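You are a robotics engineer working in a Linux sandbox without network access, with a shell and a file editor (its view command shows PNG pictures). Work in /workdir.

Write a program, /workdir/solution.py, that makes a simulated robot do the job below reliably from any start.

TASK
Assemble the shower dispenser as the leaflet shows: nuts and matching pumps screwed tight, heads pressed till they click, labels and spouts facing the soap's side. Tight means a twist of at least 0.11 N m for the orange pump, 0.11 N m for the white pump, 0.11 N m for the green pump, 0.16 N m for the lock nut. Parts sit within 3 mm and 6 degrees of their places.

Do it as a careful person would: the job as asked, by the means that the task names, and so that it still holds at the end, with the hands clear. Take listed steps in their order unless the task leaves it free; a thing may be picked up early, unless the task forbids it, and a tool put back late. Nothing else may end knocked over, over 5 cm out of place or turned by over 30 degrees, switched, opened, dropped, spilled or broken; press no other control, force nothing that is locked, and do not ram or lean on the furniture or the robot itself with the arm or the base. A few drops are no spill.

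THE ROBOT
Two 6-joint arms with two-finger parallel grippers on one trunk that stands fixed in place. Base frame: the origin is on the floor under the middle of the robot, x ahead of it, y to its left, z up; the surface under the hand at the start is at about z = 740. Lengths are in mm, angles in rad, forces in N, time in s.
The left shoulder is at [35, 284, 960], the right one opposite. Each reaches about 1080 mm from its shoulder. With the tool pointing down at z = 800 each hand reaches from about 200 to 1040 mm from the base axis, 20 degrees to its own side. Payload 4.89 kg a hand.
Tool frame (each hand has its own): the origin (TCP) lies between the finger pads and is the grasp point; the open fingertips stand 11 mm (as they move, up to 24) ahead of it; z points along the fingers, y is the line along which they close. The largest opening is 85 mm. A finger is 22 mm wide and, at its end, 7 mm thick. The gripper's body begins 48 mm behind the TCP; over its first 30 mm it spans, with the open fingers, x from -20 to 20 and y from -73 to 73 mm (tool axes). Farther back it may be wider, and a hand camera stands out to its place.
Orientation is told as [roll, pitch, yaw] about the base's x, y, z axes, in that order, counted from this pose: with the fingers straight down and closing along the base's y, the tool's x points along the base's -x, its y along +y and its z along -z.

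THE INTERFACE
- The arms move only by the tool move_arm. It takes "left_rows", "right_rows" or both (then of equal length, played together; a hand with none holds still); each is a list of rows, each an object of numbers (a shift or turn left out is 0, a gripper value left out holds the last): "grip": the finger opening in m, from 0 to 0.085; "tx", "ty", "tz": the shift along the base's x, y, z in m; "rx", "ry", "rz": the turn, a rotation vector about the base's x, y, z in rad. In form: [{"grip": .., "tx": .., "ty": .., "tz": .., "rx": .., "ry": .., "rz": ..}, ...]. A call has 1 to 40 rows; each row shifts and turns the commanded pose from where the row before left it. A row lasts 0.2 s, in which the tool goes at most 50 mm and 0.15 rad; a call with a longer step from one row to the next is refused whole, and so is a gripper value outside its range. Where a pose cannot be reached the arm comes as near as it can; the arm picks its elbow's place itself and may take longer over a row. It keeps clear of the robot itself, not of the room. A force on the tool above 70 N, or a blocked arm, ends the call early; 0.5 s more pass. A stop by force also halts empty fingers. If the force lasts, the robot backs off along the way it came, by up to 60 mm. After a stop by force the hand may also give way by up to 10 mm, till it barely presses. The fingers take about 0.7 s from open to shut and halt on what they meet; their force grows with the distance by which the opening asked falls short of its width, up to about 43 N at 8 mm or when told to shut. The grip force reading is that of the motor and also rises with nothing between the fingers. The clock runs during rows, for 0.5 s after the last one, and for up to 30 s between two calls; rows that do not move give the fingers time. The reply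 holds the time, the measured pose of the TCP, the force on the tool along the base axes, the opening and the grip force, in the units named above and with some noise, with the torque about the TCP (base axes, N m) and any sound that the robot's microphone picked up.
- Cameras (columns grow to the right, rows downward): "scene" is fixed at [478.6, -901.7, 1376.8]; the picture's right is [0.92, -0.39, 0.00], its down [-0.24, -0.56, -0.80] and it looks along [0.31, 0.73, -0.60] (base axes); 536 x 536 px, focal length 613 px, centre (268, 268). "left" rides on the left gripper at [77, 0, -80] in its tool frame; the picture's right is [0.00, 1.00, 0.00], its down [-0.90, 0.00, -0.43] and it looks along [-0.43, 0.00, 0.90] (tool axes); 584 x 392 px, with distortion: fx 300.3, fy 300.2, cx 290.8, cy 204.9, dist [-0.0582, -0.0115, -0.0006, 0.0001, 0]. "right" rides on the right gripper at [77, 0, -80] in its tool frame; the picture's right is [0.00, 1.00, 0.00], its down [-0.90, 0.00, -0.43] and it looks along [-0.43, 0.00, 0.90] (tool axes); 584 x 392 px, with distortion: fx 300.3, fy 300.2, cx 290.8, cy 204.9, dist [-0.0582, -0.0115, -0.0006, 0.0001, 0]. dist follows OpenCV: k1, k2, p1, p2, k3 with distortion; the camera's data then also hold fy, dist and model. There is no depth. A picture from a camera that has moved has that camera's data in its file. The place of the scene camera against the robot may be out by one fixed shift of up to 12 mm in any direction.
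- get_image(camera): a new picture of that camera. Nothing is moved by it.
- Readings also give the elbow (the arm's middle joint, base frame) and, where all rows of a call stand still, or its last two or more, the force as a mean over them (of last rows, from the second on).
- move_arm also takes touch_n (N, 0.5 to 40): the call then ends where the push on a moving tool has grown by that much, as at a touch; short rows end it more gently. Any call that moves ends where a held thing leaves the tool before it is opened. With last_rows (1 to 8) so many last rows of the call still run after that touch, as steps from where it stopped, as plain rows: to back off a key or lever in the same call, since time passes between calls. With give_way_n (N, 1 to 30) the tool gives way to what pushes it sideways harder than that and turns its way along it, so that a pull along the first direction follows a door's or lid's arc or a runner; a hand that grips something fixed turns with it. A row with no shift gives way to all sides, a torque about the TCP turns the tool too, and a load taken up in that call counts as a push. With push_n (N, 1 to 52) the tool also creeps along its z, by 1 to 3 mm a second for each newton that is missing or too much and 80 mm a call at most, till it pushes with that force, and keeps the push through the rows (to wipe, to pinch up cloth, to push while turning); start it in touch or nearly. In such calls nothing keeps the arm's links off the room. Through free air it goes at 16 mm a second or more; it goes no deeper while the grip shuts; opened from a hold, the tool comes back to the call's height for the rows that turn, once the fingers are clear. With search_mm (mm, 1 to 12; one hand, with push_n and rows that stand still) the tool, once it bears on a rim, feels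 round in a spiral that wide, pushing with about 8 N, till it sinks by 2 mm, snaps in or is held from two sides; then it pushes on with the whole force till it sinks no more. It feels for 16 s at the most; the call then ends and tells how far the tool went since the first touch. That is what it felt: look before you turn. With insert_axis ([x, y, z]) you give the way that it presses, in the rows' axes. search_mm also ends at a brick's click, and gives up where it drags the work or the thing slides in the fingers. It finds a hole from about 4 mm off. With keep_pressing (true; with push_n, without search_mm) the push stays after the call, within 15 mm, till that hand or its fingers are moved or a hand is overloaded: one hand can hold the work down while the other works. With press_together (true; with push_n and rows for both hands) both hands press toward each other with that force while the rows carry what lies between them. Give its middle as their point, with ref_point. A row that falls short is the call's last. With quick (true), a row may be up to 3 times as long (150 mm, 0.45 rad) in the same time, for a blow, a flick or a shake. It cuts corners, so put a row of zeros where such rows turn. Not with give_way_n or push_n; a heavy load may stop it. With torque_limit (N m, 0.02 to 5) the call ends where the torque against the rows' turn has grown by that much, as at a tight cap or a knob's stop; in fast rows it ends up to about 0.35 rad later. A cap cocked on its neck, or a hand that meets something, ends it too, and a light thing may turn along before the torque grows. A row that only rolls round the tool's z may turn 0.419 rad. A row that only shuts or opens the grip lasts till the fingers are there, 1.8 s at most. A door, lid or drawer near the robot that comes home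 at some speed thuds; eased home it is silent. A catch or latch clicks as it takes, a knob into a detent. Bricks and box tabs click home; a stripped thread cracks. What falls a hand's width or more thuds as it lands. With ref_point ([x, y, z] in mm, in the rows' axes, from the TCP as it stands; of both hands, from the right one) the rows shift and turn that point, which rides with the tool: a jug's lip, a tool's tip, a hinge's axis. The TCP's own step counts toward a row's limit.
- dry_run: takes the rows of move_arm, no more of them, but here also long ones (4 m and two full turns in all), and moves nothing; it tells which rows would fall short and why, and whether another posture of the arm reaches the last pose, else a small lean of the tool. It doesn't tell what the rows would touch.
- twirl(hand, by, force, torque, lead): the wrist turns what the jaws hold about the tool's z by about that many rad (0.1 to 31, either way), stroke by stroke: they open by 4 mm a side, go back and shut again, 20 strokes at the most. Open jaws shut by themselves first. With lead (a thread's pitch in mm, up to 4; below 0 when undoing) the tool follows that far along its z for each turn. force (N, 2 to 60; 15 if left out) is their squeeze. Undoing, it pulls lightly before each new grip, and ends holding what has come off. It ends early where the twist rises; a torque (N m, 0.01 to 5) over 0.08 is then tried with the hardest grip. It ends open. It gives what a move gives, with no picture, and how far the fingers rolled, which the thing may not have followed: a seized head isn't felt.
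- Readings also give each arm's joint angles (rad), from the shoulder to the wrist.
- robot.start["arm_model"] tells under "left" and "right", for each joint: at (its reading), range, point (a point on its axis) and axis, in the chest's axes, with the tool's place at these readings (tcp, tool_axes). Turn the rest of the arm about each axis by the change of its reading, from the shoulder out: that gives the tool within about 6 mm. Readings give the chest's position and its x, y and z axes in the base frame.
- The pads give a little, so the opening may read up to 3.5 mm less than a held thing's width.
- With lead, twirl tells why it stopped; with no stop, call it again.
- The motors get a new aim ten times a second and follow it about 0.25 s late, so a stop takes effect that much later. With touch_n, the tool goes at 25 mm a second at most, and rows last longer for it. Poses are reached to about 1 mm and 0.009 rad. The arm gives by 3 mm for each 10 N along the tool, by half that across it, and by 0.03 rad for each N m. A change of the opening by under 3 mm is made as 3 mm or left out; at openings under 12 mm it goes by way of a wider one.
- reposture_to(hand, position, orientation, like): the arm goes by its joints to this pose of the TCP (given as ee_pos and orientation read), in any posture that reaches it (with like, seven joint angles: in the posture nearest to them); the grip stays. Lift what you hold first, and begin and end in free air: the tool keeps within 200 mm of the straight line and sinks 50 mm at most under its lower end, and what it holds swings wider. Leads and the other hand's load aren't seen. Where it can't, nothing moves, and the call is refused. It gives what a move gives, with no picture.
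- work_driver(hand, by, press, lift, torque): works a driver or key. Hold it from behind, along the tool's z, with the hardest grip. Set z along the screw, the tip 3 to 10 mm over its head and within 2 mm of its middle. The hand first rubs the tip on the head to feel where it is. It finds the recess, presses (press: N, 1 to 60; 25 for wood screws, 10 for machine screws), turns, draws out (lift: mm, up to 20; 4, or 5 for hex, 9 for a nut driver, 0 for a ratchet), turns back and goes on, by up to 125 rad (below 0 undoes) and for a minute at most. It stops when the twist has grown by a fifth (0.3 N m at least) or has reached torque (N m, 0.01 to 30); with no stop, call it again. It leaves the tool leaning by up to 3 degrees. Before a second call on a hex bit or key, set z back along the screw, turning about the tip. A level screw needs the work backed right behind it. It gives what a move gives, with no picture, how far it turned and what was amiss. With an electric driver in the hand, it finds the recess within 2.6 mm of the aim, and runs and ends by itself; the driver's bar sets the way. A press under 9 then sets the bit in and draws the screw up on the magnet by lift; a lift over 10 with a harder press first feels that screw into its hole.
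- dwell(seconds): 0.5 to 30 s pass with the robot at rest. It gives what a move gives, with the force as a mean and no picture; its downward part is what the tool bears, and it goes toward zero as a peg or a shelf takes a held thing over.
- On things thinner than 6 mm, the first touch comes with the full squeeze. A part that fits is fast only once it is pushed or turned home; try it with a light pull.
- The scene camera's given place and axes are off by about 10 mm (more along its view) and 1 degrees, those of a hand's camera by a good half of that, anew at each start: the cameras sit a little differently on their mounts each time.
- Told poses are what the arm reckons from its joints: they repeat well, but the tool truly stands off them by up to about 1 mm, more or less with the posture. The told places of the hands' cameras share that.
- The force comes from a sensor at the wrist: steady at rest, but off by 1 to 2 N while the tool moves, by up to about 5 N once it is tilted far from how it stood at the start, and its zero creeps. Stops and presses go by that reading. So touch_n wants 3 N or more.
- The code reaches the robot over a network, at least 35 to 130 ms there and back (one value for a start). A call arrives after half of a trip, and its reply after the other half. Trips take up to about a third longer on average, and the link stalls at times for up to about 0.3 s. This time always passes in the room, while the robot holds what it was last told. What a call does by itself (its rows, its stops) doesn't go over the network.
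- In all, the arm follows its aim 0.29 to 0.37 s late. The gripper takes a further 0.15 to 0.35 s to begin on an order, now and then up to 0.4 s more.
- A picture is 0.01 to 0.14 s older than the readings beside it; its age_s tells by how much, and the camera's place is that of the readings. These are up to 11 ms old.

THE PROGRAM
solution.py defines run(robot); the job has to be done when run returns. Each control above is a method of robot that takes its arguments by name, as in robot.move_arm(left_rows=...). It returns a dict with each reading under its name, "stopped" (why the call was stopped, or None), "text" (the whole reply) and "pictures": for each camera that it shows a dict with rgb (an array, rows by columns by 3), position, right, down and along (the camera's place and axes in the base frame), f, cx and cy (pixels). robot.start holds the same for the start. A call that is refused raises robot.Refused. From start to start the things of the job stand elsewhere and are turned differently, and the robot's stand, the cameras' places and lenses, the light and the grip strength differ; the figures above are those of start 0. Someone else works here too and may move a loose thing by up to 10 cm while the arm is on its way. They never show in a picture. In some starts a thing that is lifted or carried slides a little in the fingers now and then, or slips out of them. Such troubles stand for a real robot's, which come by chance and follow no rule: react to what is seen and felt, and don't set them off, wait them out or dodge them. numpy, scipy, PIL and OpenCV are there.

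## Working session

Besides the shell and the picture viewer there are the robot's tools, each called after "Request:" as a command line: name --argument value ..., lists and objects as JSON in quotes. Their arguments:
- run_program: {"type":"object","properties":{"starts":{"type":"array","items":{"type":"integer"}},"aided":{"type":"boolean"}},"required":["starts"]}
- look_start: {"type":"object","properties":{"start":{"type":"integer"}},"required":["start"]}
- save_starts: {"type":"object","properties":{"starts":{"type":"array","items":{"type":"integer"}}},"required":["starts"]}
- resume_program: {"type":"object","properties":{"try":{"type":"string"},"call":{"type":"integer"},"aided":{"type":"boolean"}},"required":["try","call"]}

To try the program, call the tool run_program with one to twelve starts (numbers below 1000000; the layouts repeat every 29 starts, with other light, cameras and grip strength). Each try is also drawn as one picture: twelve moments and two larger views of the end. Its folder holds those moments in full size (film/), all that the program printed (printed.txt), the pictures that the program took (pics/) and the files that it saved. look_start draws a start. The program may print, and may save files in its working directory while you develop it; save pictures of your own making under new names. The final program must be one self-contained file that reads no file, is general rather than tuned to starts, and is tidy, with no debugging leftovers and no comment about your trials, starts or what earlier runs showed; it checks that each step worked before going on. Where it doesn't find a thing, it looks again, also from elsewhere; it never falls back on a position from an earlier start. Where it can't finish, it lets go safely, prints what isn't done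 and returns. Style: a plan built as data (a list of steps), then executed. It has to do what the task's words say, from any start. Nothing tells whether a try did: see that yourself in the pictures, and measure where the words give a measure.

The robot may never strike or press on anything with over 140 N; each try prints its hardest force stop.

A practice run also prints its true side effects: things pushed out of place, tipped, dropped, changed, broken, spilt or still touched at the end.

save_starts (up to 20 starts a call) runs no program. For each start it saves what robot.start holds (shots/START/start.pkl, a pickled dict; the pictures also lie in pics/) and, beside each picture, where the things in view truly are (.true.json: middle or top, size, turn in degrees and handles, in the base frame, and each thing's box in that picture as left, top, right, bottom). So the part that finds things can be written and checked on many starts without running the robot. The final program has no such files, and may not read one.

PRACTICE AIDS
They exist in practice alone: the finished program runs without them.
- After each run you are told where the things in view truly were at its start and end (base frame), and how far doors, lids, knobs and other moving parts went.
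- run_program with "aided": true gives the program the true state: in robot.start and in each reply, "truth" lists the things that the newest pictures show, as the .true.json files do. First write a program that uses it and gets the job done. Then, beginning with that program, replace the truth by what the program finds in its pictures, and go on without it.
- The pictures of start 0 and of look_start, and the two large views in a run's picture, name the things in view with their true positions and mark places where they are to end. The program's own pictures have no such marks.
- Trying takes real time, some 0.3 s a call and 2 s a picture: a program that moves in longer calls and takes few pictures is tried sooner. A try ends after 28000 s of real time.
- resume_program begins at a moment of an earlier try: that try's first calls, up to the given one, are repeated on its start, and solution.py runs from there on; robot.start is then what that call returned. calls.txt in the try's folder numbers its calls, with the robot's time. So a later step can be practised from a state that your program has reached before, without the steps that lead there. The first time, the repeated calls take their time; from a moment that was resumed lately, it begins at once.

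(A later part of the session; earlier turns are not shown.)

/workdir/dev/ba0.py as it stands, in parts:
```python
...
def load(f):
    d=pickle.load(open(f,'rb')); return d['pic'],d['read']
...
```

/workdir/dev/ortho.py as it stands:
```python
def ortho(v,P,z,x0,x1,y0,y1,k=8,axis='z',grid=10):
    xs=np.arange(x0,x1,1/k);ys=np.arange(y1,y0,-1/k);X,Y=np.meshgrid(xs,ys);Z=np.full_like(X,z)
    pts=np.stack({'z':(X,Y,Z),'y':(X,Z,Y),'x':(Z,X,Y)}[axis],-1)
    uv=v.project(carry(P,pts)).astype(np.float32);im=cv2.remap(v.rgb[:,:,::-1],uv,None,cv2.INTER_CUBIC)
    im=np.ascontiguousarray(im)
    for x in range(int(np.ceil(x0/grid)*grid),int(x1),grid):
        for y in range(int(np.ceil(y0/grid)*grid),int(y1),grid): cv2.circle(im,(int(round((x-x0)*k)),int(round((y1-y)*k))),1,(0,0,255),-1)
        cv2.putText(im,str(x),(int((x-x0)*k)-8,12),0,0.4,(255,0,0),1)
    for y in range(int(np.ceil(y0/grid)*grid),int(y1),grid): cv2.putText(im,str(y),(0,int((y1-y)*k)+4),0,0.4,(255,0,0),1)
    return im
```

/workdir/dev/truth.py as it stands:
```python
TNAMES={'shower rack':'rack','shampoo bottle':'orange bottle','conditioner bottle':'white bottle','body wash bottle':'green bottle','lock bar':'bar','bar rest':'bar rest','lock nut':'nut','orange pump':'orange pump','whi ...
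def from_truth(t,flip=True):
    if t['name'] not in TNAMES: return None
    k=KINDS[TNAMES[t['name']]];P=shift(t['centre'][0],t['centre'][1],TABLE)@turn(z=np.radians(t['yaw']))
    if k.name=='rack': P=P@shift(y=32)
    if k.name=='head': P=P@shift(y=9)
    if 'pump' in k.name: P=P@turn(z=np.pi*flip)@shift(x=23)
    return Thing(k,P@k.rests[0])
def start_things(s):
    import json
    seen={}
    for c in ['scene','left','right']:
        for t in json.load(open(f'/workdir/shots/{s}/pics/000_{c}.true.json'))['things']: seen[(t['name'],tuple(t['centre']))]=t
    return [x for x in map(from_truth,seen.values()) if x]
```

```bash
cd /workdir; awk 'length>120 {print FILENAME": "FNR": "length}' src/*.py | grep -v xxxx | wc -l; for f in src/*.py; do awk -v f=$f 'length>120 && $0 !~ /note\(/ {print f":"FNR": "length": "$0}' $f; done; python -m pyflakes --version 2>&1 | head -1; cat dev/log.py; cat dev/offline.py; cat dev/x39.py; ls runs/043*; 
```

```text
33
src/d_parts.py:63: 121: STEM = Shape([cylinder(2 * COLLAR, -26.1, -8.3, edge=1), cylinder(13.6, -8.3, -0.2), cylinder(7.5, -0.2, 8.5, edge=1.5)])
src/e_view.py:55: 124:             cv2.fillConvexPoly(covered, cv2.convexHull(self.project(carry(pose, solid.points)).round().astype(np.int32)), 1)
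src/g_world.py:34: 127:             for grasp in grasps(low + 11 * abs(np.sin(angle)) + depth * np.cos(angle), width, yaws, (depth,), (tilt,), **more)]
src/g_world.py:61: 122:         """The pose up to about `reach` from this one that fits the views best, and how well. What stands, stays level."""
src/g_world.py:69: 122:         """A like pose that suits the grasps: top up unless the thing can lie on its top, and a round thing not rolled."""
src/g_world.py:88: 123:                  + [grasp for height in (25, 50, 75) for grasp in grasps(height, 47.4, QUARTERS, (5, -12), ACROSS, cost=1)]
src/g_world.py:202: 123:         gaps = np.maximum(self.wall_at(spheres[..., 1]) + recess - spheres[..., 0] - spheres[..., 3], height - STANDS + 18)
src/g_z_find.py:23: 123:     pixels = 1 + np.vstack([view.smooth[at][view.free[at]] for view in views for at in [view.index(view.project(points))]])
src/g_z_find.py:126: 130:             alike, telling = (np.max([maps[colour] for colour in some], 0) / 255 for some in (colours, colours & HUES or colours))
src/g_z_find.py:140: 123:         evidence[self.world.gaps(np.pad(points[..., None, :], [(0, 0)] * 4 + [(0, 1)])) < np.where(behind, -50, -3)] = -100
src/g_z_find.py:149: 123:             return (evidence[tuple(cells.clip(0, np.array(behind.shape) - 1).T)].swapaxes(0, 1) * facing).mean((1, 2)) / 50
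src/g_z_find.py:165: 122:             pose = shift(*places[number]) @ turn(*Rotation.from_matrix(turns[number]).as_rotvec()) @ shift(*-shape.middle)
src/g_z_find.py:180: 121:         """The best pose for a thing of this kind that rests on the table, and the share of its edges that were found."""
src/g_z_find.py:221: 130:                 if share > kind.clear or share > kind.clear - doubt and (thing.last is None or distance(pose, thing.last) < FALL):
src/g_z_find.py:232: 121:         wide, deep = (cv2.morphologyEx(grey, cv2.MORPH_OPEN, np.ones(size, np.uint8)) > 0 for size in ((9, 61), (91, 9)))
src/i_plan.py:84: 123:     free = (inset > min(inset[[0, -1], len(lanes) // 2].min(), 0) - 30) & (levels > max(ROOM, above[[0, -1]].min() - rung))
src/i_plan.py:194: 123:     """The best ways to get hold of a thing that lies anyhow, if loose things are left out. They only serve to shift it."""
src/i_plan.py:245: 122:                            for yaw in range(0, 360, 30) for roll in (QUARTERS if kind.labelled and rest[2, 3] else (0,))])
src/i_plan.py:273: 133:         return np.vstack([*carry_spheres(grasp.pose, gripper_spheres(grasp.width)), *carry_spheres(backs, gripper_spheres(opening))])
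src/i_plan.py:280: 121:     """A way to take the thing to a place in the air, and one for the other hand to take it there by its top; or None."""
src/i_plan.py:295: 122:         tops = [grasp for grasp in grasps if tilts_of(grasp.pose) < 0.8 and first.pose[:3, 2] @ grasp.pose[:3, 2] > -0.75]
src/i_plan.py:314: 122:     near = sorted((other for other in world.loose() if other is not thing and np.linalg.norm(other.middle - point) < 200),
src/k_job.py:70: 124:                 pose = tool_pose(x, HALVES[hand.name] + hand.side * y + 60 * swing, z, hand.side * yaw + 0.3 * swing, pitch)
src/k_job.py:241: 135:                 if way := self.way_aside(thing, taking, onward, kind.rests[:1]) or self.way_aside(thing, taking, onward, [as_it_lies]):
src/k_job.py:385: 125:             way = cheapest(self.hands, thing, grasp_costs(world, self.hands, thing, [thing.pose], 0, 0.3, 0.6), [thing.pose])
src/k_job.py:404: 122:                 self.travel(hand, hand.arm.within_reach(shift(z=kind.perch + kind.entry) @ way.goal @ inverse(load.hold)))
src/k_job.py:487: 123:             step = replace(step, seat=shift(*(self.world.at(step.bed, step.seat).seat - step.seat)[:2, 3] / 2) @ step.seat)
python3.13: No module named pyflakes

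import pickle,time,os
np.set_printoptions(suppress=True,linewidth=200,precision=2,legacy='1.25')
RESUME=None
STEPS=99
RESURVEY=0
_S={'n':0}
def note(*w): print(f"[{_S['n']} {_S['job'].hands[0].link.readings['time_s']:.0f}s]",*w,flush=True)
_call=Link.call
def call(self,control,**a):
    _S['n']+=1
    r=_call(self,control,**a)
    if control not in('move_arm','get_image') or r.get('heard') or (r.get('stopped') and 'touch_n' not in a):
        h=a.get('hand') or [k for k in a if k.endswith('_rows')][0][:-5]
        note(control,{k:v for k,v in a.items() if not k.endswith('_rows')},'->',r[h+'_ee_pos'],r[h+'_orientation'],r[h+'_gripper_width'],{k:r[k] for k in ('heard','fingers rolled','strokes','stopped') if r.get(k)})
    if control=='get_image': self.pic=r['pictures'][a['camera']]
    return r
Link.call=call
_look=Hand.look
def look(self):
    v=_look(self);p=dict(self.link.pic);p['rgb']=cv2.imencode('.png',p['rgb'])[1]
    th=[(t.kind.name,t.pose) for t in _S['job'].world.placed()]+([(self.load.thing.kind.name,self.pose@self.load.hold)] if self.load else [])
    pickle.dump(dict(pic=p,tool=self.pose,opening=self.opening,mount=self.mount,hand=self.name,things=th),open(f"v{_S['n']:04d}.pkl",'wb'))
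    return v
Hand.look=look
_init=Lookout.__init__
def init(self,robot):
    global PLAN_FROM
    _S['job']=self
    if RESUME:
        st=pickle.load(open(RESUME,'rb'));robot.start.setdefault('arm_model',st['model']);_S['n']=st['n']
    _init(self,robot)
    if RESUME:
        self.world=World([Thing(KINDS[n],p,s) for n,p,s in st['things']],st['table'],st['wall'],st['side']);self.tours=st['tours'];_S['skip']=st['done']
        for h,m in zip(self.hands,st['mounts']): h.mount=m
        real=self.survey
        def once(): self.survey=real
        if not RESURVEY: self.survey=once
        else: _S['n']=RESURVEY
Lookout.__init__=init
_attempt=Job.attempt
def attempt(self,action,*a):
    _S['done']=_S.get('done',0)+1
    if not 0<_S['done']-_S.get('skip',0)<=STEPS: return
    W=self.world
    pickle.dump(dict(things=[(t.kind.name,t.pose,t.seat) for t in W.things],mounts=[h.mount for h in self.hands],wall=W.wall,side=W.side,table=W.table,tours=self.tours,n=_S['n'],done=_S['done']-1,model=self.hands[0].link.readings['arm_model']),open(f"s{_S['n']:04d}.pkl",'wb'))
    note('=====',action.__name__,*a)
    return _attempt(self,action,*a)
Job.attempt=attempt
_run=run
def run(robot):
    import contextlib,sys
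    class T:
        def write(s,x):
            f.write(x);f.flush()
            if x.startswith(('Mishap','Giving','Not ','Done')): out.write(f"[{_S['n']}] {x}\n")
        def flush(s): pass
    out=sys.stdout;f=open('log.txt','w');t0=time.time()
    with contextlib.redirect_stdout(T()): _run(robot)
    print(f"calls {_S['n']}, real {time.time()-t0:.0f}s, cpu {time.process_time():.0f}s")
exec(open('/workdir/dev/common.py').read());exec(src(*'abcdefghijklm'))
exec(open('/workdir/dev/ortho.py').read());exec(open('/workdir/dev/truth.py').read())
np.set_printoptions(suppress=True,linewidth=170,precision=2)
class Rb:
    def __init__(s,n=0): s.start=pickle.load(open(f'/workdir/shots/{n}/start.pkl','rb'))
def survey_data(run):
    d=pickle.load(open(run+'/data.pkl','rb'));V=[]
    cache=run+'/mounts.pkl';M=pickle.load(open(cache,'rb')) if os.path.exists(cache) else {}
    for h in HANDS:
        ss=[s for s in d['store'] if s['hand']==h]
        vs=[View({**s['pic'],'rgb':cv2.imdecode(s['pic']['rgb'],1)},s['tool'],s['opening'],np.eye(4)) for s in ss]
        if h not in M: M[h]=calibrate(vs)
        for v in vs: v.remount(M[h]);v.hand=h
        w=table_colour(vs)
        for v in vs: v.wood=w
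        V+=vs
    pickle.dump(M,open(cache,'wb'))
    T=d['things'];return V,list(T.values() if isinstance(T,dict) else T)
def saved_world(run):
    st=pickle.load(open(run+'/world.pkl','rb'))
    W=World([Thing(KINDS[k],p,s) for k,p,s in st['things']],st['table'],st['wall'])
    b=W.named('bar')[0];W.things.append(Thing(KINDS['bar rest'],shift(*b.pose[:2,3],TABLE)@turn(z=yaw_of(b.pose))))
    return W
def R(x): return glob.glob(f'/workdir/runs/{x}*')[0]
def lv(run,n):
    d=pickle.load(open(f'{run}/v{int(n):04d}.pkl','rb'));v=View({**d['pic'],'rgb':cv2.imdecode(d['pic']['rgb'],1)},d['tool'],d['opening'],d['mount']);v.d=d
    v.items=[(KINDS[k].shape,p) for k,p in d['things']];v.names=[k for k,p in d['things']]
    return v
def state(run,n):
    st=pickle.load(open(f'{R(run)}/s{n:04d}.pkl','rb'));rb=Rb();rb.start['arm_model']=st['model'];J=Job(rb)
    J.world=World([Thing(KINDS[k],p,s) for k,p,s in st['things']],st['table'],st['wall'],st['side']);return J
exec(open('/workdir/dev/offline.py').read())
def note(*w):
    if os.environ.get('V'): print('   ',*w)
for name in sys.argv[1:]:
    t0=time.time();run=R(name);sn=min(int(f[-8:-4]) for f in glob.glob(run+'/s*.pkl'))
    ref=state(name,sn).world;ns=sorted(int(f[-8:-4]) for f in glob.glob(run+'/v*.pkl'))
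    V=[lv(run,n) for n in ns if n<=sn][:24]
    st=pickle.load(open(run+f'/s{sn:04d}.pkl','rb'))
    for h,m in zip(HANDS,st['mounts']):
        own=[v for v in V if v.d['hand']==h];w=table_colour(own)
        for v in own: v.wood=w;v.remount(m)
    J=Job(Rb(int(name.split('start')[1])%29));tours=[]
    J.tour=lambda:(tours.append(1),list(V))[1];J.look_at=lambda *a:[];J.survey();out=[]
    for t in J.world.things:
        if t.pose is None: out.append(t.kind.name+' LOST');continue
        g=min(ref.named(t.kind.name),key=lambda x:distance(x.pose,t.pose));k=t.kind
        a=abs(wrap(np.linalg.norm(rotation_between(g.pose,t.pose))*k.turns))/k.turns
        if distance(g.pose,t.pose)>1.5 or a>0.1 and k.turns<6: out.append(f'{k.name} off {distance(g.pose,t.pose):.1f} {a:.2f} z{t.pose[2,2]:.1f}')
    print(name,f'{time.time()-t0:.0f}s tours {len(tours)}',out,flush=True)
runs/043_start263:
calls.txt
film
film.png
log.txt
pics
printed.txt
s0053.pkl
s0071.pkl
s0089.pkl
s0107.pkl
s0204.pkl
s0231.pkl
s0255.pkl
s0384.pkl
s0419.pkl
s0468.pkl
s0499.pkl
s0623.pkl
s0759.pkl
s0780.pkl
solution.py
v0003.pkl
v0005.pkl
v0007.pkl
v0009.pkl
v0011.pkl
v0013.pkl
v0015.pkl
v0017.pkl
v0019.pkl
v0021.pkl
v0023.pkl
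v0025.pkl
v0028.pkl
v0030.pkl
v0032.pkl
v0034.pkl
v0036.pkl
v0038.pkl
v0040.pkl
v0042.pkl
v0044.pkl
v0046.pkl
v0048.pkl
v0050.pkl
v0053.pkl
v0055.pkl
v0057.pkl
v0061.pkl
v0064.pkl
v0069.pkl
v0071.pkl
v0073.pkl
v0075.pkl
v0079.pkl
v0082.pkl
v0087.pkl
v0089.pkl
v0091.pkl
v0093.pkl
v0097.pkl
v0100.pkl
v0105.pkl
v0107.pkl
v0109.pkl
v0111.pkl
v0115.pkl
v0121.pkl
v0123.pkl
v0125.pkl
v0127.pkl
v0129.pkl
v0131.pkl
v0133.pkl
v0135.pkl
v0137.pkl
v0139.pkl
v0141.pkl
v0143.pkl
v0146.pkl
v0148.pkl
v0150.pkl
v0152.pkl
v0154.pkl
v0156.pkl
v0158.pkl
v0160.pkl
v0162.pkl
v0164.pkl
v0166.pkl
v0168.pkl
v0171.pkl
v0173.pkl
v0177.pkl
v0180.pkl
v0186.pkl
v0188.pkl
v0192.pkl
v0195.pkl
v0197.pkl
v0202.pkl
v0204.pkl
v0208.pkl
v0210.pkl
v0214.pkl
v0217.pkl
v0219.pkl
v0229.pkl
v0231.pkl
v0234.pkl
v0236.pkl
v0240.pkl
v0243.pkl
v0245.pkl
v0253.pkl
v0255.pkl
v0257.pkl
v0259.pkl
v0263.pkl
v0269.pkl
v0271.pkl
v0273.pkl
v0275.pkl
v0277.pkl
v0279.pkl
v0281.pkl
v0283.pkl
v0285.pkl
v0287.pkl
v0289.pkl
v0291.pkl
v0294.pkl
v0296.pkl
v0298.pkl
v0300.pkl
v0302.pkl
v0304.pkl
v0306.pkl
v0308.pkl
v0310.pkl
v0312.pkl
v0314.pkl
v0316.pkl
v0319.pkl
v0321.pkl
v0325.pkl
v0328.pkl
v0335.pkl
v0337.pkl
v0341.pkl
v0344.pkl
v0346.pkl
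v0353.pkl
v0355.pkl
v0359.pkl
v0362.pkl
v0364.pkl
v0371.pkl
v0373.pkl
v0382.pkl
v0384.pkl
v0387.pkl
v0389.pkl
v0393.pkl
v0397.pkl
v0399.pkl
v0406.pkl
v0408.pkl
v0417.pkl
v0419.pkl
v0422.pkl
v0424.pkl
v0428.pkl
v0432.pkl
v0438.pkl
v0440.pkl
v0444.pkl
v0447.pkl
v0449.pkl
v0455.pkl
v0457.pkl
v0466.pkl
v0468.pkl
v0471.pkl
v0473.pkl
v0477.pkl
v0480.pkl
v0482.pkl
v0497.pkl
v0499.pkl
v0501.pkl
v0503.pkl
v0507.pkl
v0510.pkl
v0517.pkl
v0519.pkl
v0523.pkl
v0529.pkl
v0531.pkl
v0533.pkl
v0535.pkl
v0537.pkl
v0539.pkl
v0541.pkl
v0543.pkl
v0545.pkl
v0547.pkl
v0549.pkl
v0551.pkl
v0554.pkl
v0556.pkl
v0558.pkl
v0560.pkl
v0562.pkl
v0564.pkl
v0566.pkl
v0568.pkl
v0570.pkl
v0572.pkl
v0574.pkl
v0576.pkl
v0578.pkl
v0580.pkl
v0584.pkl
v0587.pkl
v0594.pkl
v0596.pkl
v0600.pkl
v0603.pkl
v0605.pkl
v0621.pkl
v0623.pkl
v0625.pkl
v0627.pkl
v0631.pkl
v0634.pkl
v0640.pkl
v0642.pkl
v0646.pkl
v0652.pkl
v0654.pkl
v0656.pkl
v0658.pkl
v0660.pkl
v0662.pkl
v0664.pkl
v0666.pkl
v0668.pkl
v0670.pkl
v0672.pkl
v0674.pkl
v0677.pkl
v0679.pkl
v0681.pkl
v0683.pkl
v0685.pkl
v0687.pkl
v0689.pkl
v0691.pkl
v0693.pkl
v0695.pkl
v0697.pkl
v0699.pkl
v0702.pkl
v0704.pkl
v0708.pkl
v0711.pkl
v0720.pkl
v0723.pkl
v0730.pkl
v0732.pkl
v0736.pkl
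v0739.pkl
v0741.pkl
v0757.pkl
v0759.pkl
v0762.pkl
v0764.pkl
v0768.pkl
v0771.pkl
v0773.pkl
v0778.pkl
v0780.pkl
v0782.pkl
v0784.pkl
v0788.pkl
v0791.pkl
v0798.pkl
v0800.pkl
v0804.pkl
v0807.pkl
v0809.pkl
v0814.pkl
v0816.pkl

runs/043_start264:
calls.txt
film
film.png
log.txt
pics
printed.txt
s0050.pkl
s0071.pkl
s0091.pkl
s0109.pkl
s0256.pkl
s0280.pkl
s0304.pkl
s0338.pkl
s0386.pkl
s0434.pkl
s0466.pkl
s0496.pkl
s0527.pkl
s0549.pkl
solution.py
v0003.pkl
v0005.pkl
v0007.pkl
v0009.pkl
v0011.pkl
v0013.pkl
v0015.pkl
v0017.pkl
v0019.pkl
v0021.pkl
v0023.pkl
v0025.pkl
v0028.pkl
v0030.pkl
v0032.pkl
v0034.pkl
v0036.pkl
v0038.pkl
v0040.pkl
v0042.pkl
v0044.pkl
v0046.pkl
v0048.pkl
v0050.pkl
v0053.pkl
v0055.pkl
v0059.pkl
v0062.pkl
v0064.pkl
v0069.pkl
v0071.pkl
v0073.pkl
v0075.pkl
v0079.pkl
v0082.pkl
v0084.pkl
v0089.pkl
v0091.pkl
v0093.pkl
v0095.pkl
v0099.pkl
v0102.pkl
v0107.pkl
v0109.pkl
v0112.pkl
v0114.pkl
v0118.pkl
v0124.pkl
v0126.pkl
v0128.pkl
v0130.pkl
v0132.pkl
v0134.pkl
v0136.pkl
v0138.pkl
v0140.pkl
v0142.pkl
v0144.pkl
v0146.pkl
v0149.pkl
v0151.pkl
v0153.pkl
v0155.pkl
v0157.pkl
v0159.pkl
v0161.pkl
v0163.pkl
v0165.pkl
v0167.pkl
v0169.pkl
v0171.pkl
v0173.pkl
v0175.pkl
v0179.pkl
v0185.pkl
v0187.pkl
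v0189.pkl
v0191.pkl
v0193.pkl
v0195.pkl
v0197.pkl
v0199.pkl
v0201.pkl
v0203.pkl
v0205.pkl
v0207.pkl
v0210.pkl
v0212.pkl
v0214.pkl
v0216.pkl
v0218.pkl
v0220.pkl
v0222.pkl
v0224.pkl
v0226.pkl
v0228.pkl
v0230.pkl
v0232.pkl
v0236.pkl
v0238.pkl
v0242.pkl
v0245.pkl
v0247.pkl
v0254.pkl
v0256.pkl
v0259.pkl
v0261.pkl
v0265.pkl
v0268.pkl
v0270.pkl
v0278.pkl
v0280.pkl
v0283.pkl
v0285.pkl
v0289.pkl
v0292.pkl
v0294.pkl
v0302.pkl
v0304.pkl
v0306.pkl
v0308.pkl
v0312.pkl
v0316.pkl
v0318.pkl
v0325.pkl
v0327.pkl
v0336.pkl
v0338.pkl
v0341.pkl
v0343.pkl
v0347.pkl
v0350.pkl
v0356.pkl
v0358.pkl
v0362.pkl
v0365.pkl
v0367.pkl
v0373.pkl
v0375.pkl
v0384.pkl
v0386.pkl
v0388.pkl
v0390.pkl
v0394.pkl
v0397.pkl
v0403.pkl
v0405.pkl
v0409.pkl
v0412.pkl
v0414.pkl
v0421.pkl
v0423.pkl
v0432.pkl
v0434.pkl
v0436.pkl
v0438.pkl
v0442.pkl
v0445.pkl
v0447.pkl
v0464.pkl
v0466.pkl
v0468.pkl
v0470.pkl
v0474.pkl
v0477.pkl
v0479.pkl
v0494.pkl
v0496.pkl
v0498.pkl
v0500.pkl
v0504.pkl
v0507.pkl
v0509.pkl
v0525.pkl
v0527.pkl
v0529.pkl
v0531.pkl
v0535.pkl
v0538.pkl
v0540.pkl
v0547.pkl
v0549.pkl
v0551.pkl
v0553.pkl
v0557.pkl
v0560.pkl
v0562.pkl
v0567.pkl
v0569.pkl

< truncated lines 648-1158 >
v0757.pkl
v0761.pkl
v0764.pkl
v0766.pkl
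v0771.pkl
v0773.pkl

runs/043_start267:
calls.txt
film
film.png
log.txt
pics
printed.txt
s0050.pkl
s0070.pkl
s0089.pkl
s0107.pkl
s0127.pkl
s0151.pkl
s0175.pkl
s0223.pkl
s0272.pkl
s0306.pkl
s0336.pkl
s0367.pkl
s0399.pkl
s0419.pkl
solution.py
v0003.pkl
v0005.pkl
v0007.pkl
v0009.pkl
v0011.pkl
v0013.pkl
v0015.pkl
v0017.pkl
v0019.pkl
v0021.pkl
v0023.pkl
v0025.pkl
v0028.pkl
v0030.pkl
v0032.pkl
v0034.pkl
v0036.pkl
v0038.pkl
v0040.pkl
v0042.pkl
v0044.pkl
v0046.pkl
v0048.pkl
v0050.pkl
v0052.pkl
v0054.pkl
v0058.pkl
v0061.pkl
v0063.pkl
v0068.pkl
v0070.pkl
v0073.pkl
v0075.pkl
v0079.pkl
v0082.pkl
v0087.pkl
v0089.pkl
v0091.pkl
v0093.pkl
v0097.pkl
v0100.pkl
v0105.pkl
v0107.pkl
v0109.pkl
v0111.pkl
v0115.pkl
v0118.pkl
v0120.pkl
v0125.pkl
v0127.pkl
v0130.pkl
v0132.pkl
v0136.pkl
v0139.pkl
v0141.pkl
v0149.pkl
v0151.pkl
v0154.pkl
v0156.pkl
v0160.pkl
v0163.pkl
v0165.pkl
v0173.pkl
v0175.pkl
v0177.pkl
v0179.pkl
v0183.pkl
v0186.pkl
v0192.pkl
v0194.pkl
v0198.pkl
v0201.pkl
v0203.pkl
v0210.pkl
v0212.pkl
v0221.pkl
v0223.pkl
v0226.pkl
v0228.pkl
v0232.pkl
v0235.pkl
v0241.pkl
v0243.pkl
v0247.pkl
v0250.pkl
v0252.pkl
v0259.pkl
v0261.pkl
v0270.pkl
v0272.pkl
v0275.pkl
v0277.pkl
v0281.pkl
v0284.pkl
v0286.pkl
v0293.pkl
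v0295.pkl
v0304.pkl
v0306.pkl
v0308.pkl
v0310.pkl
v0314.pkl
v0317.pkl
v0319.pkl
v0334.pkl
v0336.pkl
v0338.pkl
v0340.pkl
v0344.pkl
v0347.pkl
v0349.pkl
v0365.pkl
v0367.pkl
v0369.pkl
v0371.pkl
v0375.pkl
v0379.pkl
v0381.pkl
v0397.pkl
v0399.pkl
v0401.pkl
v0403.pkl
v0407.pkl
v0410.pkl
v0412.pkl
v0417.pkl
v0419.pkl
v0421.pkl
v0423.pkl
v0427.pkl
v0431.pkl
v0437.pkl
v0439.pkl
v0443.pkl
v0446.pkl
v0448.pkl
v0453.pkl
v0455.pkl
v0460.pkl
v0462.pkl
v0464.pkl
v0466.pkl
v0468.pkl
v0470.pkl
v0472.pkl
v0474.pkl
v0476.pkl
v0478.pkl
v0480.pkl
v0482.pkl
v0485.pkl
v0487.pkl
v0489.pkl
v0491.pkl
v0493.pkl
v0495.pkl
v0497.pkl
v0499.pkl
v0501.pkl
v0503.pkl
v0505.pkl
v0507.pkl
v0509.pkl
v0511.pkl
v0515.pkl
v0518.pkl
v0520.pkl
v0525.pkl
v0527.pkl

runs/043_start268:
calls.txt
film
film.png
log.txt
pics
printed.txt
s0100.pkl
s0119.pkl
s0289.pkl
s0307.pkl
s0327.pkl
s0386.pkl
s0412.pkl
s0436.pkl
s0486.pkl
s0535.pkl
s0567.pkl
s0633.pkl
s0682.pkl
s0731.pkl
s0754.pkl
solution.py
v0003.pkl
v0005.pkl
v0007.pkl
v0009.pkl
v0011.pkl
v0013.pkl
v0015.pkl
v0017.pkl
v0019.pkl
v0021.pkl
v0023.pkl
v0025.pkl
v0028.pkl
v0030.pkl
v0032.pkl
v0034.pkl
v0036.pkl
v0038.pkl
v0040.pkl
v0042.pkl
v0044.pkl
v0046.pkl
v0048.pkl
v0050.pkl
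v0053.pkl
v0055.pkl
v0057.pkl
v0059.pkl
v0061.pkl
v0063.pkl
v0065.pkl
v0067.pkl
v0069.pkl
v0071.pkl
v0073.pkl
v0075.pkl
v0078.pkl
v0080.pkl
v0082.pkl
v0084.pkl
v0086.pkl
v0088.pkl
v0090.pkl
v0092.pkl
v0094.pkl
v0096.pkl
v0098.pkl
v0100.pkl
v0103.pkl
v0105.pkl
v0109.pkl
v0112.pkl
v0117.pkl
v0119.pkl
v0121.pkl
v0123.pkl
v0125.pkl
v0127.pkl
v0129.pkl
v0131.pkl
v0133.pkl
v0135.pkl
v0137.pkl
v0139.pkl
v0141.pkl
v0143.pkl
v0146.pkl
v0148.pkl
v0150.pkl
v0152.pkl
v0154.pkl
v0156.pkl
v0158.pkl
v0160.pkl
v0162.pkl
v0164.pkl
v0166.pkl
v0168.pkl
v0171.pkl
v0173.pkl
v0175.pkl
v0177.pkl
v0179.pkl
v0181.pkl
v0183.pkl
v0185.pkl
v0187.pkl
v0189.pkl
v0191.pkl
v0193.pkl
v0196.pkl
v0198.pkl
v0200.pkl
v0202.pkl
v0204.pkl
v0206.pkl
v0208.pkl
v0210.pkl
v0212.pkl
v0214.pkl
v0216.pkl
v0218.pkl
v0221.pkl
v0223.pkl
v0225.pkl
v0227.pkl
v0229.pkl
v0231.pkl
v0233.pkl
v0235.pkl
v0237.pkl
v0239.pkl
v0241.pkl
v0243.pkl
v0246.pkl
v0248.pkl
v0250.pkl
v0252.pkl
v0254.pkl
v0256.pkl
v0258.pkl
v0260.pkl
v0262.pkl
v0264.pkl
v0266.pkl
v0268.pkl
v0271.pkl
v0273.pkl
v0277.pkl
v0280.pkl
v0282.pkl
v0287.pkl
v0289.pkl
v0291.pkl
v0293.pkl
v0297.pkl
v0300.pkl
v0305.pkl
v0307.pkl
v0309.pkl
v0311.pkl
v0315.pkl
v0318.pkl
v0320.pkl
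v0325.pkl
v0327.pkl
v0329.pkl
v0331.pkl
v0335.pkl
v0338.pkl
v0345.pkl
v0347.pkl
v0351.pkl
v0354.pkl
v0361.pkl
v0363.pkl
v0370.pkl
v0373.pkl
v0375.pkl
v0379.pkl
v0382.pkl
v0389.pkl
v0391.pkl
v0395.pkl
v0398.pkl
v0400.pkl
v0410.pkl
v0412.pkl
v0415.pkl
v0417.pkl
v0421.pkl
v0424.pkl
v0426.pkl
v0434.pkl
v0436.pkl
v0438.pkl
v0440.pkl
v0444.pkl
v0448.pkl
v0455.pkl
v0457.pkl
v0461.pkl
v0464.pkl
v0466.pkl
v0473.pkl
v0475.pkl
v0484.pkl
v0486.pkl
v0488.pkl
v0490.pkl
v0494.pkl
v0497.pkl
v0504.pkl
v0506.pkl
v0510.pkl
v0513.pkl
v0515.pkl
v0522.pkl
v0524.pkl
v0533.pkl
v0535.pkl
v0537.pkl
v0539.pkl
v0543.pkl
v0546.pkl
v0548.pkl
v0554.pkl
v0556.pkl
v0565.pkl
v0567.pkl
v0569.pkl
v0571.pkl
v0575.pkl
v0578.pkl
v0580.pkl
v0582.pkl
v0588.pkl
v0590.pkl
v0594.pkl
v0597.pkl
v0599.pkl
v0605.pkl
v0607.pkl
v0611.pkl
v0614.pkl
v0616.pkl
v0631.pkl
v0633.pkl
v0636.pkl
v0638.pkl
v0642.pkl
v0645.pkl
v0653.pkl
v0655.pkl
v0659.pkl
v0662.pkl
v0664.pkl
v0680.pkl
v0682.pkl
v0685.pkl
v0687.pkl
v0691.pkl
v0694.pkl
v0702.pkl
v0704.pkl
v0708.pkl
v0711.pkl
v0713.pkl
v0729.pkl
v0731.pkl
v0734.pkl
v0736.pkl
v0740.pkl
v0743.pkl
v0745.pkl
v0752.pkl
v0754.pkl
v0757.pkl
v0759.pkl
v0763.pkl
v0766.pkl
v0773.pkl
v0775.pkl
v0779.pkl
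v0782.pkl
v0784.pkl
v0789.pkl
v0791.pkl

runs/043_start269:
calls.txt
film
film.png
log.txt
pics
printed.txt
s0050.pkl
s0071.pkl
s0089.pkl
s0107.pkl
s0129.pkl
s0152.pkl
s0175.pkl
s0208.pkl
s0256.pkl
s0288.pkl
s0319.pkl
s0351.pkl
s0399.pkl
s0419.pkl
solution.py
v0003.pkl
v0005.pkl
v0007.pkl
v0009.pkl
v0011.pkl
v0013.pkl
v0015.pkl
v0017.pkl
v0019.pkl
v0021.pkl
v0023.pkl
v0025.pkl
v0028.pkl
v0030.pkl
v0032.pkl
v0034.pkl
v0036.pkl
v0038.pkl
v0040.pkl
v0042.pkl
v0044.pkl
v0046.pkl
v0048.pkl
v0050.pkl
v0053.pkl
v0055.pkl
v0059.pkl
v0062.pkl
v0064.pkl
v0069.pkl
v0071.pkl
v0073.pkl
v0075.pkl
v0079.pkl
v0082.pkl
v0087.pkl
v0089.pkl
v0091.pkl
v0093.pkl
v0097.pkl
v0100.pkl
v0105.pkl
v0107.pkl
v0109.pkl
v0111.pkl
v0115.pkl
v0118.pkl
v0120.pkl
v0127.pkl
v0129.pkl
v0131.pkl
v0133.pkl
v0137.pkl
v0140.pkl
v0142.pkl
v0150.pkl
v0152.pkl
v0154.pkl
v0156.pkl
v0160.pkl
v0163.pkl
v0165.pkl
v0173.pkl
v0175.pkl
v0177.pkl
v0179.pkl
v0183.pkl
v0187.pkl
v0189.pkl
v0195.pkl
v0197.pkl
v0206.pkl
v0208.pkl
v0210.pkl
v0212.pkl
v0216.pkl
v0220.pkl
v0226.pkl
v0228.pkl
v0232.pkl
v0235.pkl
v0237.pkl
v0243.pkl
v0245.pkl
v0254.pkl
v0256.pkl
v0258.pkl
v0260.pkl
v0264.pkl
v0267.pkl
v0269.pkl
v0275.pkl
v0277.pkl
v0286.pkl
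v0288.pkl
v0291.pkl
v0293.pkl
v0297.pkl
v0300.pkl
v0302.pkl
v0317.pkl
v0319.pkl
v0322.pkl
v0324.pkl
v0328.pkl
v0331.pkl
v0333.pkl
v0349.pkl
v0351.pkl
v0354.pkl
v0356.pkl
v0360.pkl
v0363.pkl
v0370.pkl
v0372.pkl
v0376.pkl
v0379.pkl
v0381.pkl
v0397.pkl
v0399.pkl
v0401.pkl
v0403.pkl
v0407.pkl
v0410.pkl
v0412.pkl
v0417.pkl
v0419.pkl
v0422.pkl
v0424.pkl
v0428.pkl
v0431.pkl
v0433.pkl
v0438.pkl
v0440.pkl

runs/043_start270:
calls.txt
film
film.png
log.txt
pics
printed.txt
s0050.pkl
s0071.pkl
s0106.pkl
s0124.pkl
s0144.pkl
s0168.pkl
s0192.pkl
s0225.pkl
s0275.pkl
s0308.pkl
s0340.pkl
s0370.pkl
s0418.pkl
s0439.pkl
solution.py
v0003.pkl
v0005.pkl
v0007.pkl
v0009.pkl
v0011.pkl
v0013.pkl
v0015.pkl
v0017.pkl
v0019.pkl
v0021.pkl
v0023.pkl
v0025.pkl
v0028.pkl
v0030.pkl
v0032.pkl
v0034.pkl
v0036.pkl
v0038.pkl
v0040.pkl
v0042.pkl
v0044.pkl
v0046.pkl
v0048.pkl
v0050.pkl
v0053.pkl
v0055.pkl
v0059.pkl
v0062.pkl
v0064.pkl
v0069.pkl
v0071.pkl
v0073.pkl
v0075.pkl
v0079.pkl
v0082.pkl
v0084.pkl
v0090.pkl
v0092.pkl
v0096.pkl
v0099.pkl
v0104.pkl
v0106.pkl
v0108.pkl
v0110.pkl
v0114.pkl
v0117.pkl
v0122.pkl
v0124.pkl
v0126.pkl
v0128.pkl
v0132.pkl
v0135.pkl
v0137.pkl
v0142.pkl
v0144.pkl
v0147.pkl
v0149.pkl
v0153.pkl
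v0156.pkl
v0158.pkl
v0166.pkl
v0168.pkl
v0171.pkl
v0173.pkl
v0177.pkl
v0180.pkl
v0182.pkl
v0190.pkl
v0192.pkl
v0194.pkl
v0196.pkl
v0200.pkl
v0203.pkl
v0205.pkl
v0212.pkl
v0214.pkl
v0223.pkl
v0225.pkl
v0228.pkl
v0230.pkl
v0234.pkl
v0237.pkl
v0244.pkl
v0246.pkl
v0250.pkl
v0253.pkl
v0255.pkl
v0261.pkl
v0263.pkl
v0273.pkl
v0275.pkl
v0278.pkl
v0280.pkl
v0284.pkl
v0287.pkl
v0289.pkl
v0295.pkl
v0297.pkl
v0306.pkl
v0308.pkl
v0311.pkl
v0313.pkl
v0317.pkl
v0320.pkl
v0322.pkl
v0338.pkl
v0340.pkl
v0342.pkl
v0344.pkl
v0348.pkl
v0351.pkl
v0353.pkl
v0368.pkl
v0370.pkl
v0372.pkl
v0374.pkl
v0378.pkl
v0381.pkl
v0389.pkl
v0391.pkl
v0395.pkl
v0398.pkl
v0400.pkl
v0416.pkl
v0418.pkl
v0421.pkl
v0423.pkl
v0427.pkl
v0430.pkl
v0432.pkl
v0437.pkl
v0439.pkl
v0441.pkl
v0443.pkl
v0447.pkl
v0450.pkl
v0452.pkl
v0457.pkl
v0459.pkl

runs/043_start271:
calls.txt
film
film.png
log.txt
pics
printed.txt
s0050.pkl
s0069.pkl
s0089.pkl
s0107.pkl
s0129.pkl
s0153.pkl
s0192.pkl
s0227.pkl
s0260.pkl
s0292.pkl
s0324.pkl
s0372.pkl
s0420.pkl
s0441.pkl
solution.py
v0003.pkl
v0005.pkl
v0007.pkl
v0009.pkl
v0011.pkl
v0013.pkl
v0015.pkl
v0017.pkl
v0019.pkl
v0021.pkl
v0023.pkl
v0025.pkl
v0028.pkl
v0030.pkl
v0032.pkl
v0034.pkl
v0036.pkl
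v0038.pkl
v0040.pkl
v0042.pkl
v0044.pkl
v0046.pkl
v0048.pkl
v0050.pkl
v0053.pkl
v0055.pkl
v0059.pkl
v0062.pkl
v0067.pkl
v0069.pkl
v0071.pkl
v0073.pkl
v0077.pkl
v0080.pkl
v0082.pkl
v0087.pkl
v0089.pkl
v0091.pkl
v0093.pkl
v0097.pkl
v0100.pkl
v0105.pkl
v0107.pkl
v0109.pkl
v0111.pkl
v0115.pkl
v0118.pkl
v0120.pkl
v0127.pkl
v0129.pkl
v0132.pkl
v0134.pkl
v0138.pkl
v0141.pkl
v0143.pkl
v0151.pkl
v0153.pkl
v0156.pkl
v0158.pkl
v0162.pkl
v0165.pkl
v0171.pkl
v0173.pkl
v0177.pkl
v0180.pkl
v0182.pkl
v0190.pkl
v0192.pkl
v0196.pkl
v0198.pkl
v0202.pkl
v0205.pkl
v0207.pkl
v0214.pkl
v0216.pkl
v0225.pkl
v0227.pkl
v0229.pkl
v0231.pkl
v0235.pkl
v0238.pkl
v0240.pkl
v0247.pkl
v0249.pkl
v0258.pkl
v0260.pkl
v0263.pkl
v0265.pkl
v0269.pkl
v0272.pkl
v0274.pkl
v0280.pkl
v0282.pkl
v0290.pkl
v0292.pkl
v0295.pkl
v0297.pkl
v0301.pkl
v0304.pkl
v0306.pkl
v0322.pkl
v0324.pkl
v0327.pkl
v0329.pkl
v0333.pkl
v0336.pkl
v0343.pkl
v0345.pkl
v0349.pkl
v0352.pkl
v0354.pkl
v0370.pkl
v0372.pkl
v0375.pkl
v0377.pkl
v0381.pkl
v0385.pkl
v0391.pkl
v0393.pkl
v0397.pkl
v0400.pkl
v0402.pkl
v0418.pkl
v0420.pkl
v0423.pkl
v0425.pkl
v0429.pkl
v0432.pkl
v0434.pkl
v0439.pkl
v0441.pkl
v0443.pkl
v0445.pkl
v0449.pkl
v0452.pkl
v0454.pkl
v0459.pkl
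v0461.pkl

runs/043_start272:
calls.txt
film
film.png
log.txt
pics
printed.txt
s0050.pkl
s0069.pkl
s0106.pkl
s0124.pkl
s0144.pkl
s0168.pkl
s0192.pkl
s0224.pkl
s0273.pkl
s0322.pkl
s0353.pkl
s0400.pkl
s0445.pkl
s0466.pkl
solution.py
v0003.pkl
v0005.pkl
v0007.pkl
v0009.pkl
v0011.pkl
v0013.pkl
v0015.pkl
v0017.pkl
v0019.pkl
v0021.pkl
v0023.pkl
v0025.pkl
v0028.pkl
v0030.pkl
v0032.pkl
v0034.pkl
v0036.pkl
v0038.pkl
v0040.pkl
v0042.pkl
v0044.pkl
v0046.pkl
v0048.pkl
v0050.pkl
v0053.pkl
v0055.pkl
v0059.pkl
v0062.pkl
v0067.pkl
v0069.pkl
v0071.pkl
v0073.pkl
v0077.pkl
v0080.pkl
v0082.pkl
v0088.pkl
v0090.pkl
v0094.pkl
v0097.pkl
v0099.pkl
v0104.pkl
v0106.pkl
v0108.pkl
v0110.pkl
v0114.pkl
v0117.pkl
v0122.pkl
v0124.pkl
v0126.pkl
v0128.pkl
v0132.pkl
v0135.pkl
v0137.pkl
v0142.pkl
v0144.pkl
v0147.pkl
v0149.pkl
v0153.pkl
v0156.pkl
v0158.pkl
v0166.pkl
v0168.pkl
v0171.pkl
v0173.pkl
v0177.pkl
v0180.pkl
v0182.pkl
v0190.pkl
v0192.pkl
v0194.pkl
v0196.pkl
v0200.pkl
v0203.pkl
v0205.pkl
v0211.pkl
v0213.pkl
v0222.pkl
v0224.pkl
v0226.pkl
v0228.pkl
v0232.pkl
v0235.pkl
v0242.pkl
v0244.pkl
v0248.pkl
v0251.pkl
v0253.pkl
v0260.pkl
v0262.pkl
v0271.pkl
v0273.pkl
v0275.pkl
v0277.pkl
v0281.pkl
v0284.pkl
v0291.pkl
v0293.pkl
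v0297.pkl
v0300.pkl
v0302.pkl
v0309.pkl
v0311.pkl
v0320.pkl
v0322.pkl
v0325.pkl
v0327.pkl
v0331.pkl
v0334.pkl
v0336.pkl
v0351.pkl
v0353.pkl
v0355.pkl
v0357.pkl
v0361.pkl
v0364.pkl
v0371.pkl
v0373.pkl
v0377.pkl
v0380.pkl
v0382.pkl
v0398.pkl
v0400.pkl
v0402.pkl
v0404.pkl
v0408.pkl
v0411.pkl
v0417.pkl
v0419.pkl
v0423.pkl
v0426.pkl
v0428.pkl
v0443.pkl
v0445.pkl
v0448.pkl
v0450.pkl
v0454.pkl
v0457.pkl
v0459.pkl
v0464.pkl
v0466.pkl
v0468.pkl
v0470.pkl
v0474.pkl
v0477.pkl
v0479.pkl
v0484.pkl
v0486.pkl

runs/043_start273:
calls.txt
film
film.png
log.txt
pics
printed.txt
s0050.pkl
s0071.pkl
s0092.pkl
s0110.pkl
s0130.pkl
s0153.pkl
s0176.pkl
s0225.pkl
s0258.pkl
s0289.pkl
s0339.pkl
s0385.pkl
s0492.pkl
s0515.pkl
solution.py
v0003.pkl
v0005.pkl
v0007.pkl
v0009.pkl
v0011.pkl
v0013.pkl
v0015.pkl
v0017.pkl
v0019.pkl
v0021.pkl
v0023.pkl
v0025.pkl
v0028.pkl
v0030.pkl
v0032.pkl
v0034.pkl
v0036.pkl
v0038.pkl
v0040.pkl
v0042.pkl
v0044.pkl
v0046.pkl
v0048.pkl
v0050.pkl
v0053.pkl
v0055.pkl
v0059.pkl
v0062.pkl
v0064.pkl
v0069.pkl
v0071.pkl
v0073.pkl
v0075.pkl
v0079.pkl
v0083.pkl
v0085.pkl
v0090.pkl
v0092.pkl
v0094.pkl
v0096.pkl
v0100.pkl
v0103.pkl
v0108.pkl
v0110.pkl
v0112.pkl
v0114.pkl
v0118.pkl
v0121.pkl
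v0123.pkl
v0128.pkl
v0130.pkl
v0132.pkl
v0134.pkl
v0138.pkl
v0141.pkl
v0143.pkl
v0151.pkl
v0153.pkl
v0155.pkl
v0157.pkl
v0161.pkl
v0164.pkl
v0166.pkl
v0174.pkl
v0176.pkl
v0178.pkl
v0180.pkl
v0184.pkl
v0187.pkl
v0194.pkl
v0196.pkl
v0200.pkl
v0203.pkl
v0205.pkl
v0212.pkl
v0214.pkl
v0223.pkl
v0225.pkl
v0227.pkl
v0229.pkl
v0233.pkl
v0236.pkl
v0238.pkl
v0245.pkl
v0247.pkl
v0256.pkl
v0258.pkl
v0260.pkl
v0262.pkl
v0266.pkl
v0269.pkl
v0271.pkl
v0277.pkl
v0279.pkl
v0287.pkl
v0289.pkl
v0292.pkl
v0294.pkl
v0298.pkl
v0301.pkl
v0303.pkl
v0305.pkl
v0311.pkl
v0313.pkl
v0317.pkl
v0320.pkl
v0322.pkl
v0337.pkl
v0339.pkl
v0341.pkl
v0343.pkl
v0347.pkl
v0350.pkl
v0357.pkl
v0359.pkl
v0363.pkl
v0366.pkl
v0368.pkl
v0383.pkl
v0385.pkl
v0388.pkl
v0390.pkl
v0398.pkl
v0400.pkl
v0402.pkl
v0404.pkl
v0406.pkl
v0408.pkl
v0410.pkl
v0412.pkl
v0414.pkl
v0416.pkl
v0418.pkl
v0420.pkl
v0423.pkl
v0425.pkl
v0427.pkl
v0429.pkl
v0431.pkl
v0433.pkl
v0435.pkl
v0437.pkl
v0439.pkl
v0441.pkl
v0443.pkl
v0445.pkl
v0447.pkl
v0449.pkl
v0453.pkl
v0456.pkl
v0463.pkl
v0465.pkl
v0469.pkl
v0472.pkl
v0474.pkl
v0490.pkl
v0492.pkl
v0495.pkl
v0497.pkl
v0501.pkl
v0504.pkl
v0506.pkl
v0513.pkl
v0515.pkl
v0517.pkl
v0519.pkl
v0523.pkl
v0526.pkl
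v0528.pkl
v0533.pkl
v0535.pkl

runs/043_start274:
calls.txt
film
film.png
log.txt
pics
printed.txt
s0050.pkl
s0069.pkl
s0089.pkl
s0107.pkl
s0127.pkl
s0151.pkl
s0175.pkl
s0224.pkl
s0274.pkl
s0323.pkl
s0355.pkl
s0401.pkl
s0449.pkl
s0486.pkl
solution.py
v0003.pkl
v0005.pkl
v0007.pkl
v0009.pkl
v0011.pkl
v0013.pkl
v0015.pkl
v0017.pkl
v0019.pkl
v0021.pkl
v0023.pkl
v0025.pkl
v0028.pkl
v0030.pkl
v0032.pkl
v0034.pkl
v0036.pkl
v0038.pkl
v0040.pkl
v0042.pkl
v0044.pkl
v0046.pkl
v0048.pkl
v0050.pkl
v0053.pkl
v0055.pkl
v0059.pkl
v0062.pkl
v0067.pkl
v0069.pkl
v0071.pkl
v0073.pkl
v0077.pkl
v0080.pkl
v0082.pkl
v0087.pkl
v0089.pkl
v0091.pkl
v0093.pkl
v0097.pkl
v0100.pkl
v0105.pkl
v0107.pkl
v0109.pkl
v0111.pkl
v0115.pkl
v0118.pkl
v0120.pkl
v0125.pkl
v0127.pkl
v0130.pkl
v0132.pkl
v0136.pkl
v0139.pkl
v0141.pkl
v0149.pkl
v0151.pkl
v0154.pkl
v0156.pkl
v0160.pkl
v0163.pkl
v0165.pkl
v0173.pkl
v0175.pkl
v0177.pkl
v0179.pkl
v0183.pkl
v0187.pkl
v0194.pkl
v0196.pkl
v0200.pkl
v0203.pkl
v0205.pkl
v0211.pkl
v0213.pkl
v0222.pkl
v0224.pkl
v0227.pkl
v0229.pkl
v0233.pkl
v0236.pkl
v0243.pkl
v0245.pkl
v0249.pkl
v0252.pkl
v0254.pkl
v0261.pkl
v0263.pkl
v0272.pkl
v0274.pkl
v0276.pkl
v0278.pkl
v0282.pkl
v0285.pkl
v0292.pkl
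v0294.pkl
v0298.pkl
v0301.pkl
v0303.pkl
v0310.pkl
v0312.pkl
v0321.pkl
v0323.pkl
v0326.pkl
v0328.pkl
v0332.pkl
v0335.pkl
v0337.pkl
v0353.pkl
v0355.pkl
v0357.pkl
v0359.pkl
v0363.pkl
v0366.pkl
v0373.pkl
v0375.pkl
v0379.pkl
v0382.pkl
v0384.pkl
v0399.pkl
v0401.pkl
v0404.pkl
v0406.pkl
v0410.pkl
v0413.pkl
v0420.pkl
v0422.pkl
v0426.pkl
v0429.pkl
v0431.pkl
v0447.pkl
v0449.pkl
v0451.pkl
v0453.pkl
v0457.pkl
v0461.pkl
v0468.pkl
v0470.pkl
v0474.pkl
v0477.pkl
v0479.pkl
v0484.pkl
v0486.pkl
v0488.pkl
v0490.pkl
v0494.pkl
v0497.pkl
v0499.pkl
v0504.pkl
v0506.pkl
```

```bash
cd /workdir; grep -n -E "white bottle|Mishap|=====" runs/043_start268/log.txt | head -70 | cut -c1-150; python - <<'E'
import pickle,numpy as np
st=pickle.load(open('/workdir/runs/043_start268/s0100.pkl','rb'))
print('side',st['side'],'wall',np.min(st['wall'][1]),np.max(st['wall'][1]))
for n,p,s in st['things']: print(n,None if p is None else p[:3,3].round())
E
```

```text
5:[50 99s]   guess white bottle [ 830. -547.  740.] 0.3 0.5
6:[50 99s]   guess white bottle [ 836. -544.  740.] 0.29 0.43
7:[50 99s]   guess white bottle [ 828. -541.  740.] 0.27 0.41
8:[50 99s]   guess white bottle [ 841. -545.  740.] 0.25 0.38
9:[50 99s]   guess white bottle [ 838. -547.  740.] 0.23 0.5
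10:[50 99s]   guess white bottle [ 837. -542.  740.] 0.22 0.36
30:[50 99s]   guess white bottle [ 804. -515.  762.] 0.42 0.29
31:[50 99s]   guess white bottle [ 814. -532.  768.] 0.4 0.36
32:[50 99s]   guess white bottle [ 801. -504.  763.] 0.39 0.26
33:[50 99s]   guess white bottle [ 790. -522.  764.] 0.39 0.31
34:[50 99s]   guess white bottle [ 793. -503.  762.] 0.38 0.31
35:[50 99s]   guess white bottle [ 820. -532.  763.] 0.38 0.41
36:[50 99s]   guess white bottle [ 830. -547.  740.] 0.3 0.5
37:[50 99s]   guess white bottle [ 836. -544.  740.] 0.3 0.43
38:[50 99s]   guess white bottle [ 828. -541.  740.] 0.28 0.41
39:[50 99s]   guess white bottle [ 841. -545.  740.] 0.25 0.38
40:[100 226s]   guess white bottle [ 830. -546.  740.] 0.31 0.5
41:[100 226s]   guess white bottle [ 832. -544.  740.] 0.3 0.48
42:[100 226s]   guess white bottle [ 833. -545.  740.] 0.28 0.43
43:[100 226s]   guess white bottle [ 849. -537.  740.] 0.26 0.35
44:[100 226s]   guess white bottle [ 849. -537.  740.] 0.24 0.34
45:[100 226s]   guess white bottle [ 839. -547.  740.] 0.23 0.46
46:[100 226s]   guess white bottle [ 804. -519.  766.] 0.43 0.27
47:[100 226s]   guess white bottle [ 800. -510.  763.] 0.4 0.31
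48:[100 226s]   guess white bottle [ 796. -508.  764.] 0.4 0.32
49:[100 226s]   guess white bottle [ 798. -530.  762.] 0.39 0.27
50:[100 226s]   guess white bottle [ 819. -533.  763.] 0.39 0.33
51:[100 226s]   guess white bottle [ 818. -537.  767.] 0.39 0.24
52:[100 226s]   guess white bottle [ 830. -546.  740.] 0.31 0.5
53:[100 226s]   guess white bottle [ 832. -544.  740.] 0.3 0.48
54:[100 226s]   guess white bottle [ 833. -545.  740.] 0.28 0.43
61:[100 226s] found white bottle False
73:[100 226s] ===== make_room
74:[100 226s] ===== lay lay the orange bottle at x = -72 mm of the rack
85:[119 284s] ===== lay lay the white bottle at x = 0 mm of the rack
86:Mishap: no white bottle or no rack is in sight
101:[168 378s]   guess white bottle [ 827. -541.  740.] 0.3 0.43
102:[168 378s]   guess white bottle [ 831. -534.  740.] 0.3 0.36
103:[168 378s]   guess white bottle [1108. -221.  740.] 0.28 0.43
104:[168 378s]   guess white bottle [ 833. -544.  740.] 0.27 0.38
105:[168 378s]   guess white bottle [ 847. -538.  740.] 0.24 0.37
106:[168 378s]   guess white bottle [ 854. -542.  740.] 0.22 0.33
107:[168 378s]   guess white bottle [ 810. -522.  762.] 0.44 0.31
108:[168 378s]   guess white bottle [ 799. -510.  762.] 0.41 0.39
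109:[168 378s]   guess white bottle [ 796. -541.  767.] 0.4 0.29
110:[168 378s]   guess white bottle [ 804. -515.  762.] 0.4 0.36
111:[168 378s]   guess white bottle [ 820. -532.  763.] 0.38 0.43
112:[168 378s]   guess white bottle [ 786. -517.  760.] 0.37 0.0
113:[168 378s]   guess white bottle [ 827. -541.  740.] 0.3 0.43
114:[168 378s]   guess white bottle [ 831. -534.  740.] 0.3 0.36
115:[168 378s]   guess white bottle [1108. -221.  740.] 0.28 0.43
116:[168 378s]   guess white bottle [ 833. -544.  740.] 0.27 0.38
117:[218 486s]   guess white bottle [ 822. -535.  740.] 0.3 0.36
118:[218 486s]   guess white bottle [ 832. -533.  740.] 0.3 0.31
119:[218 486s]   guess white bottle [ 820. -536.  740.] 0.27 0.33
120:[218 486s]   guess white bottle [ 848. -539.  740.] 0.25 0.37
121:[218 486s]   guess white bottle [ 849. -540.  740.] 0.22 0.38
122:[218 486s]   guess white bottle [ 850. -541.  740.] 0.22 0.32
123:[218 486s]   guess white bottle [ 803. -513.  765.] 0.43 0.36
124:[218 486s]   guess white bottle [ 798. -507.  757.] 0.4 0.0
125:[218 486s]   guess white bottle [ 798. -508.  757.] 0.4 0.0
126:[218 486s]   guess white bottle [ 804. -527.  763.] 0.4 0.27
127:[218 486s]   guess white bottle [ 820. -533.  763.] 0.39 0.3
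128:[218 486s]   guess white bottle [ 789. -514.  765.] 0.37 0.31
129:[218 486s]   guess white bottle [ 822. -535.  740.] 0.3 0.36
130:[218 486s]   guess white bottle [ 832. -533.  740.] 0.3 0.31
131:[218 486s]   guess white bottle [ 820. -536.  740.] 0.27 0.33
132:[218 486s] found white bottle False
133:Mishap: no white bottle or no rack is in sight
148:[268 596s]   guess white bottle [ 830. -550.  740.] 0.31 0.57
side -537.5 wall 1067.5 1202.5
rack [ 902. -112.  740.]
bar [753. 114. 752.]
orange bottle [1024. -240.  740.]
green bottle [ 879. -367.  740.]
white bottle None
dish [888. 142. 740.]
soap [1002.  -77.  740.]
holder [ 785. -376.  740.]
head [983.  32. 740.]
head [741. -68. 740.]
head [887. 230. 740.]
orange pump [ 726. -443.  755.]
green pump [ 972. -522.  755.]
nut [ 709. -297.  740.]
nut [ 758. -133.  740.]
white pump [ 773. -200.  755.]
bar rest [753. 114. 740.]
```

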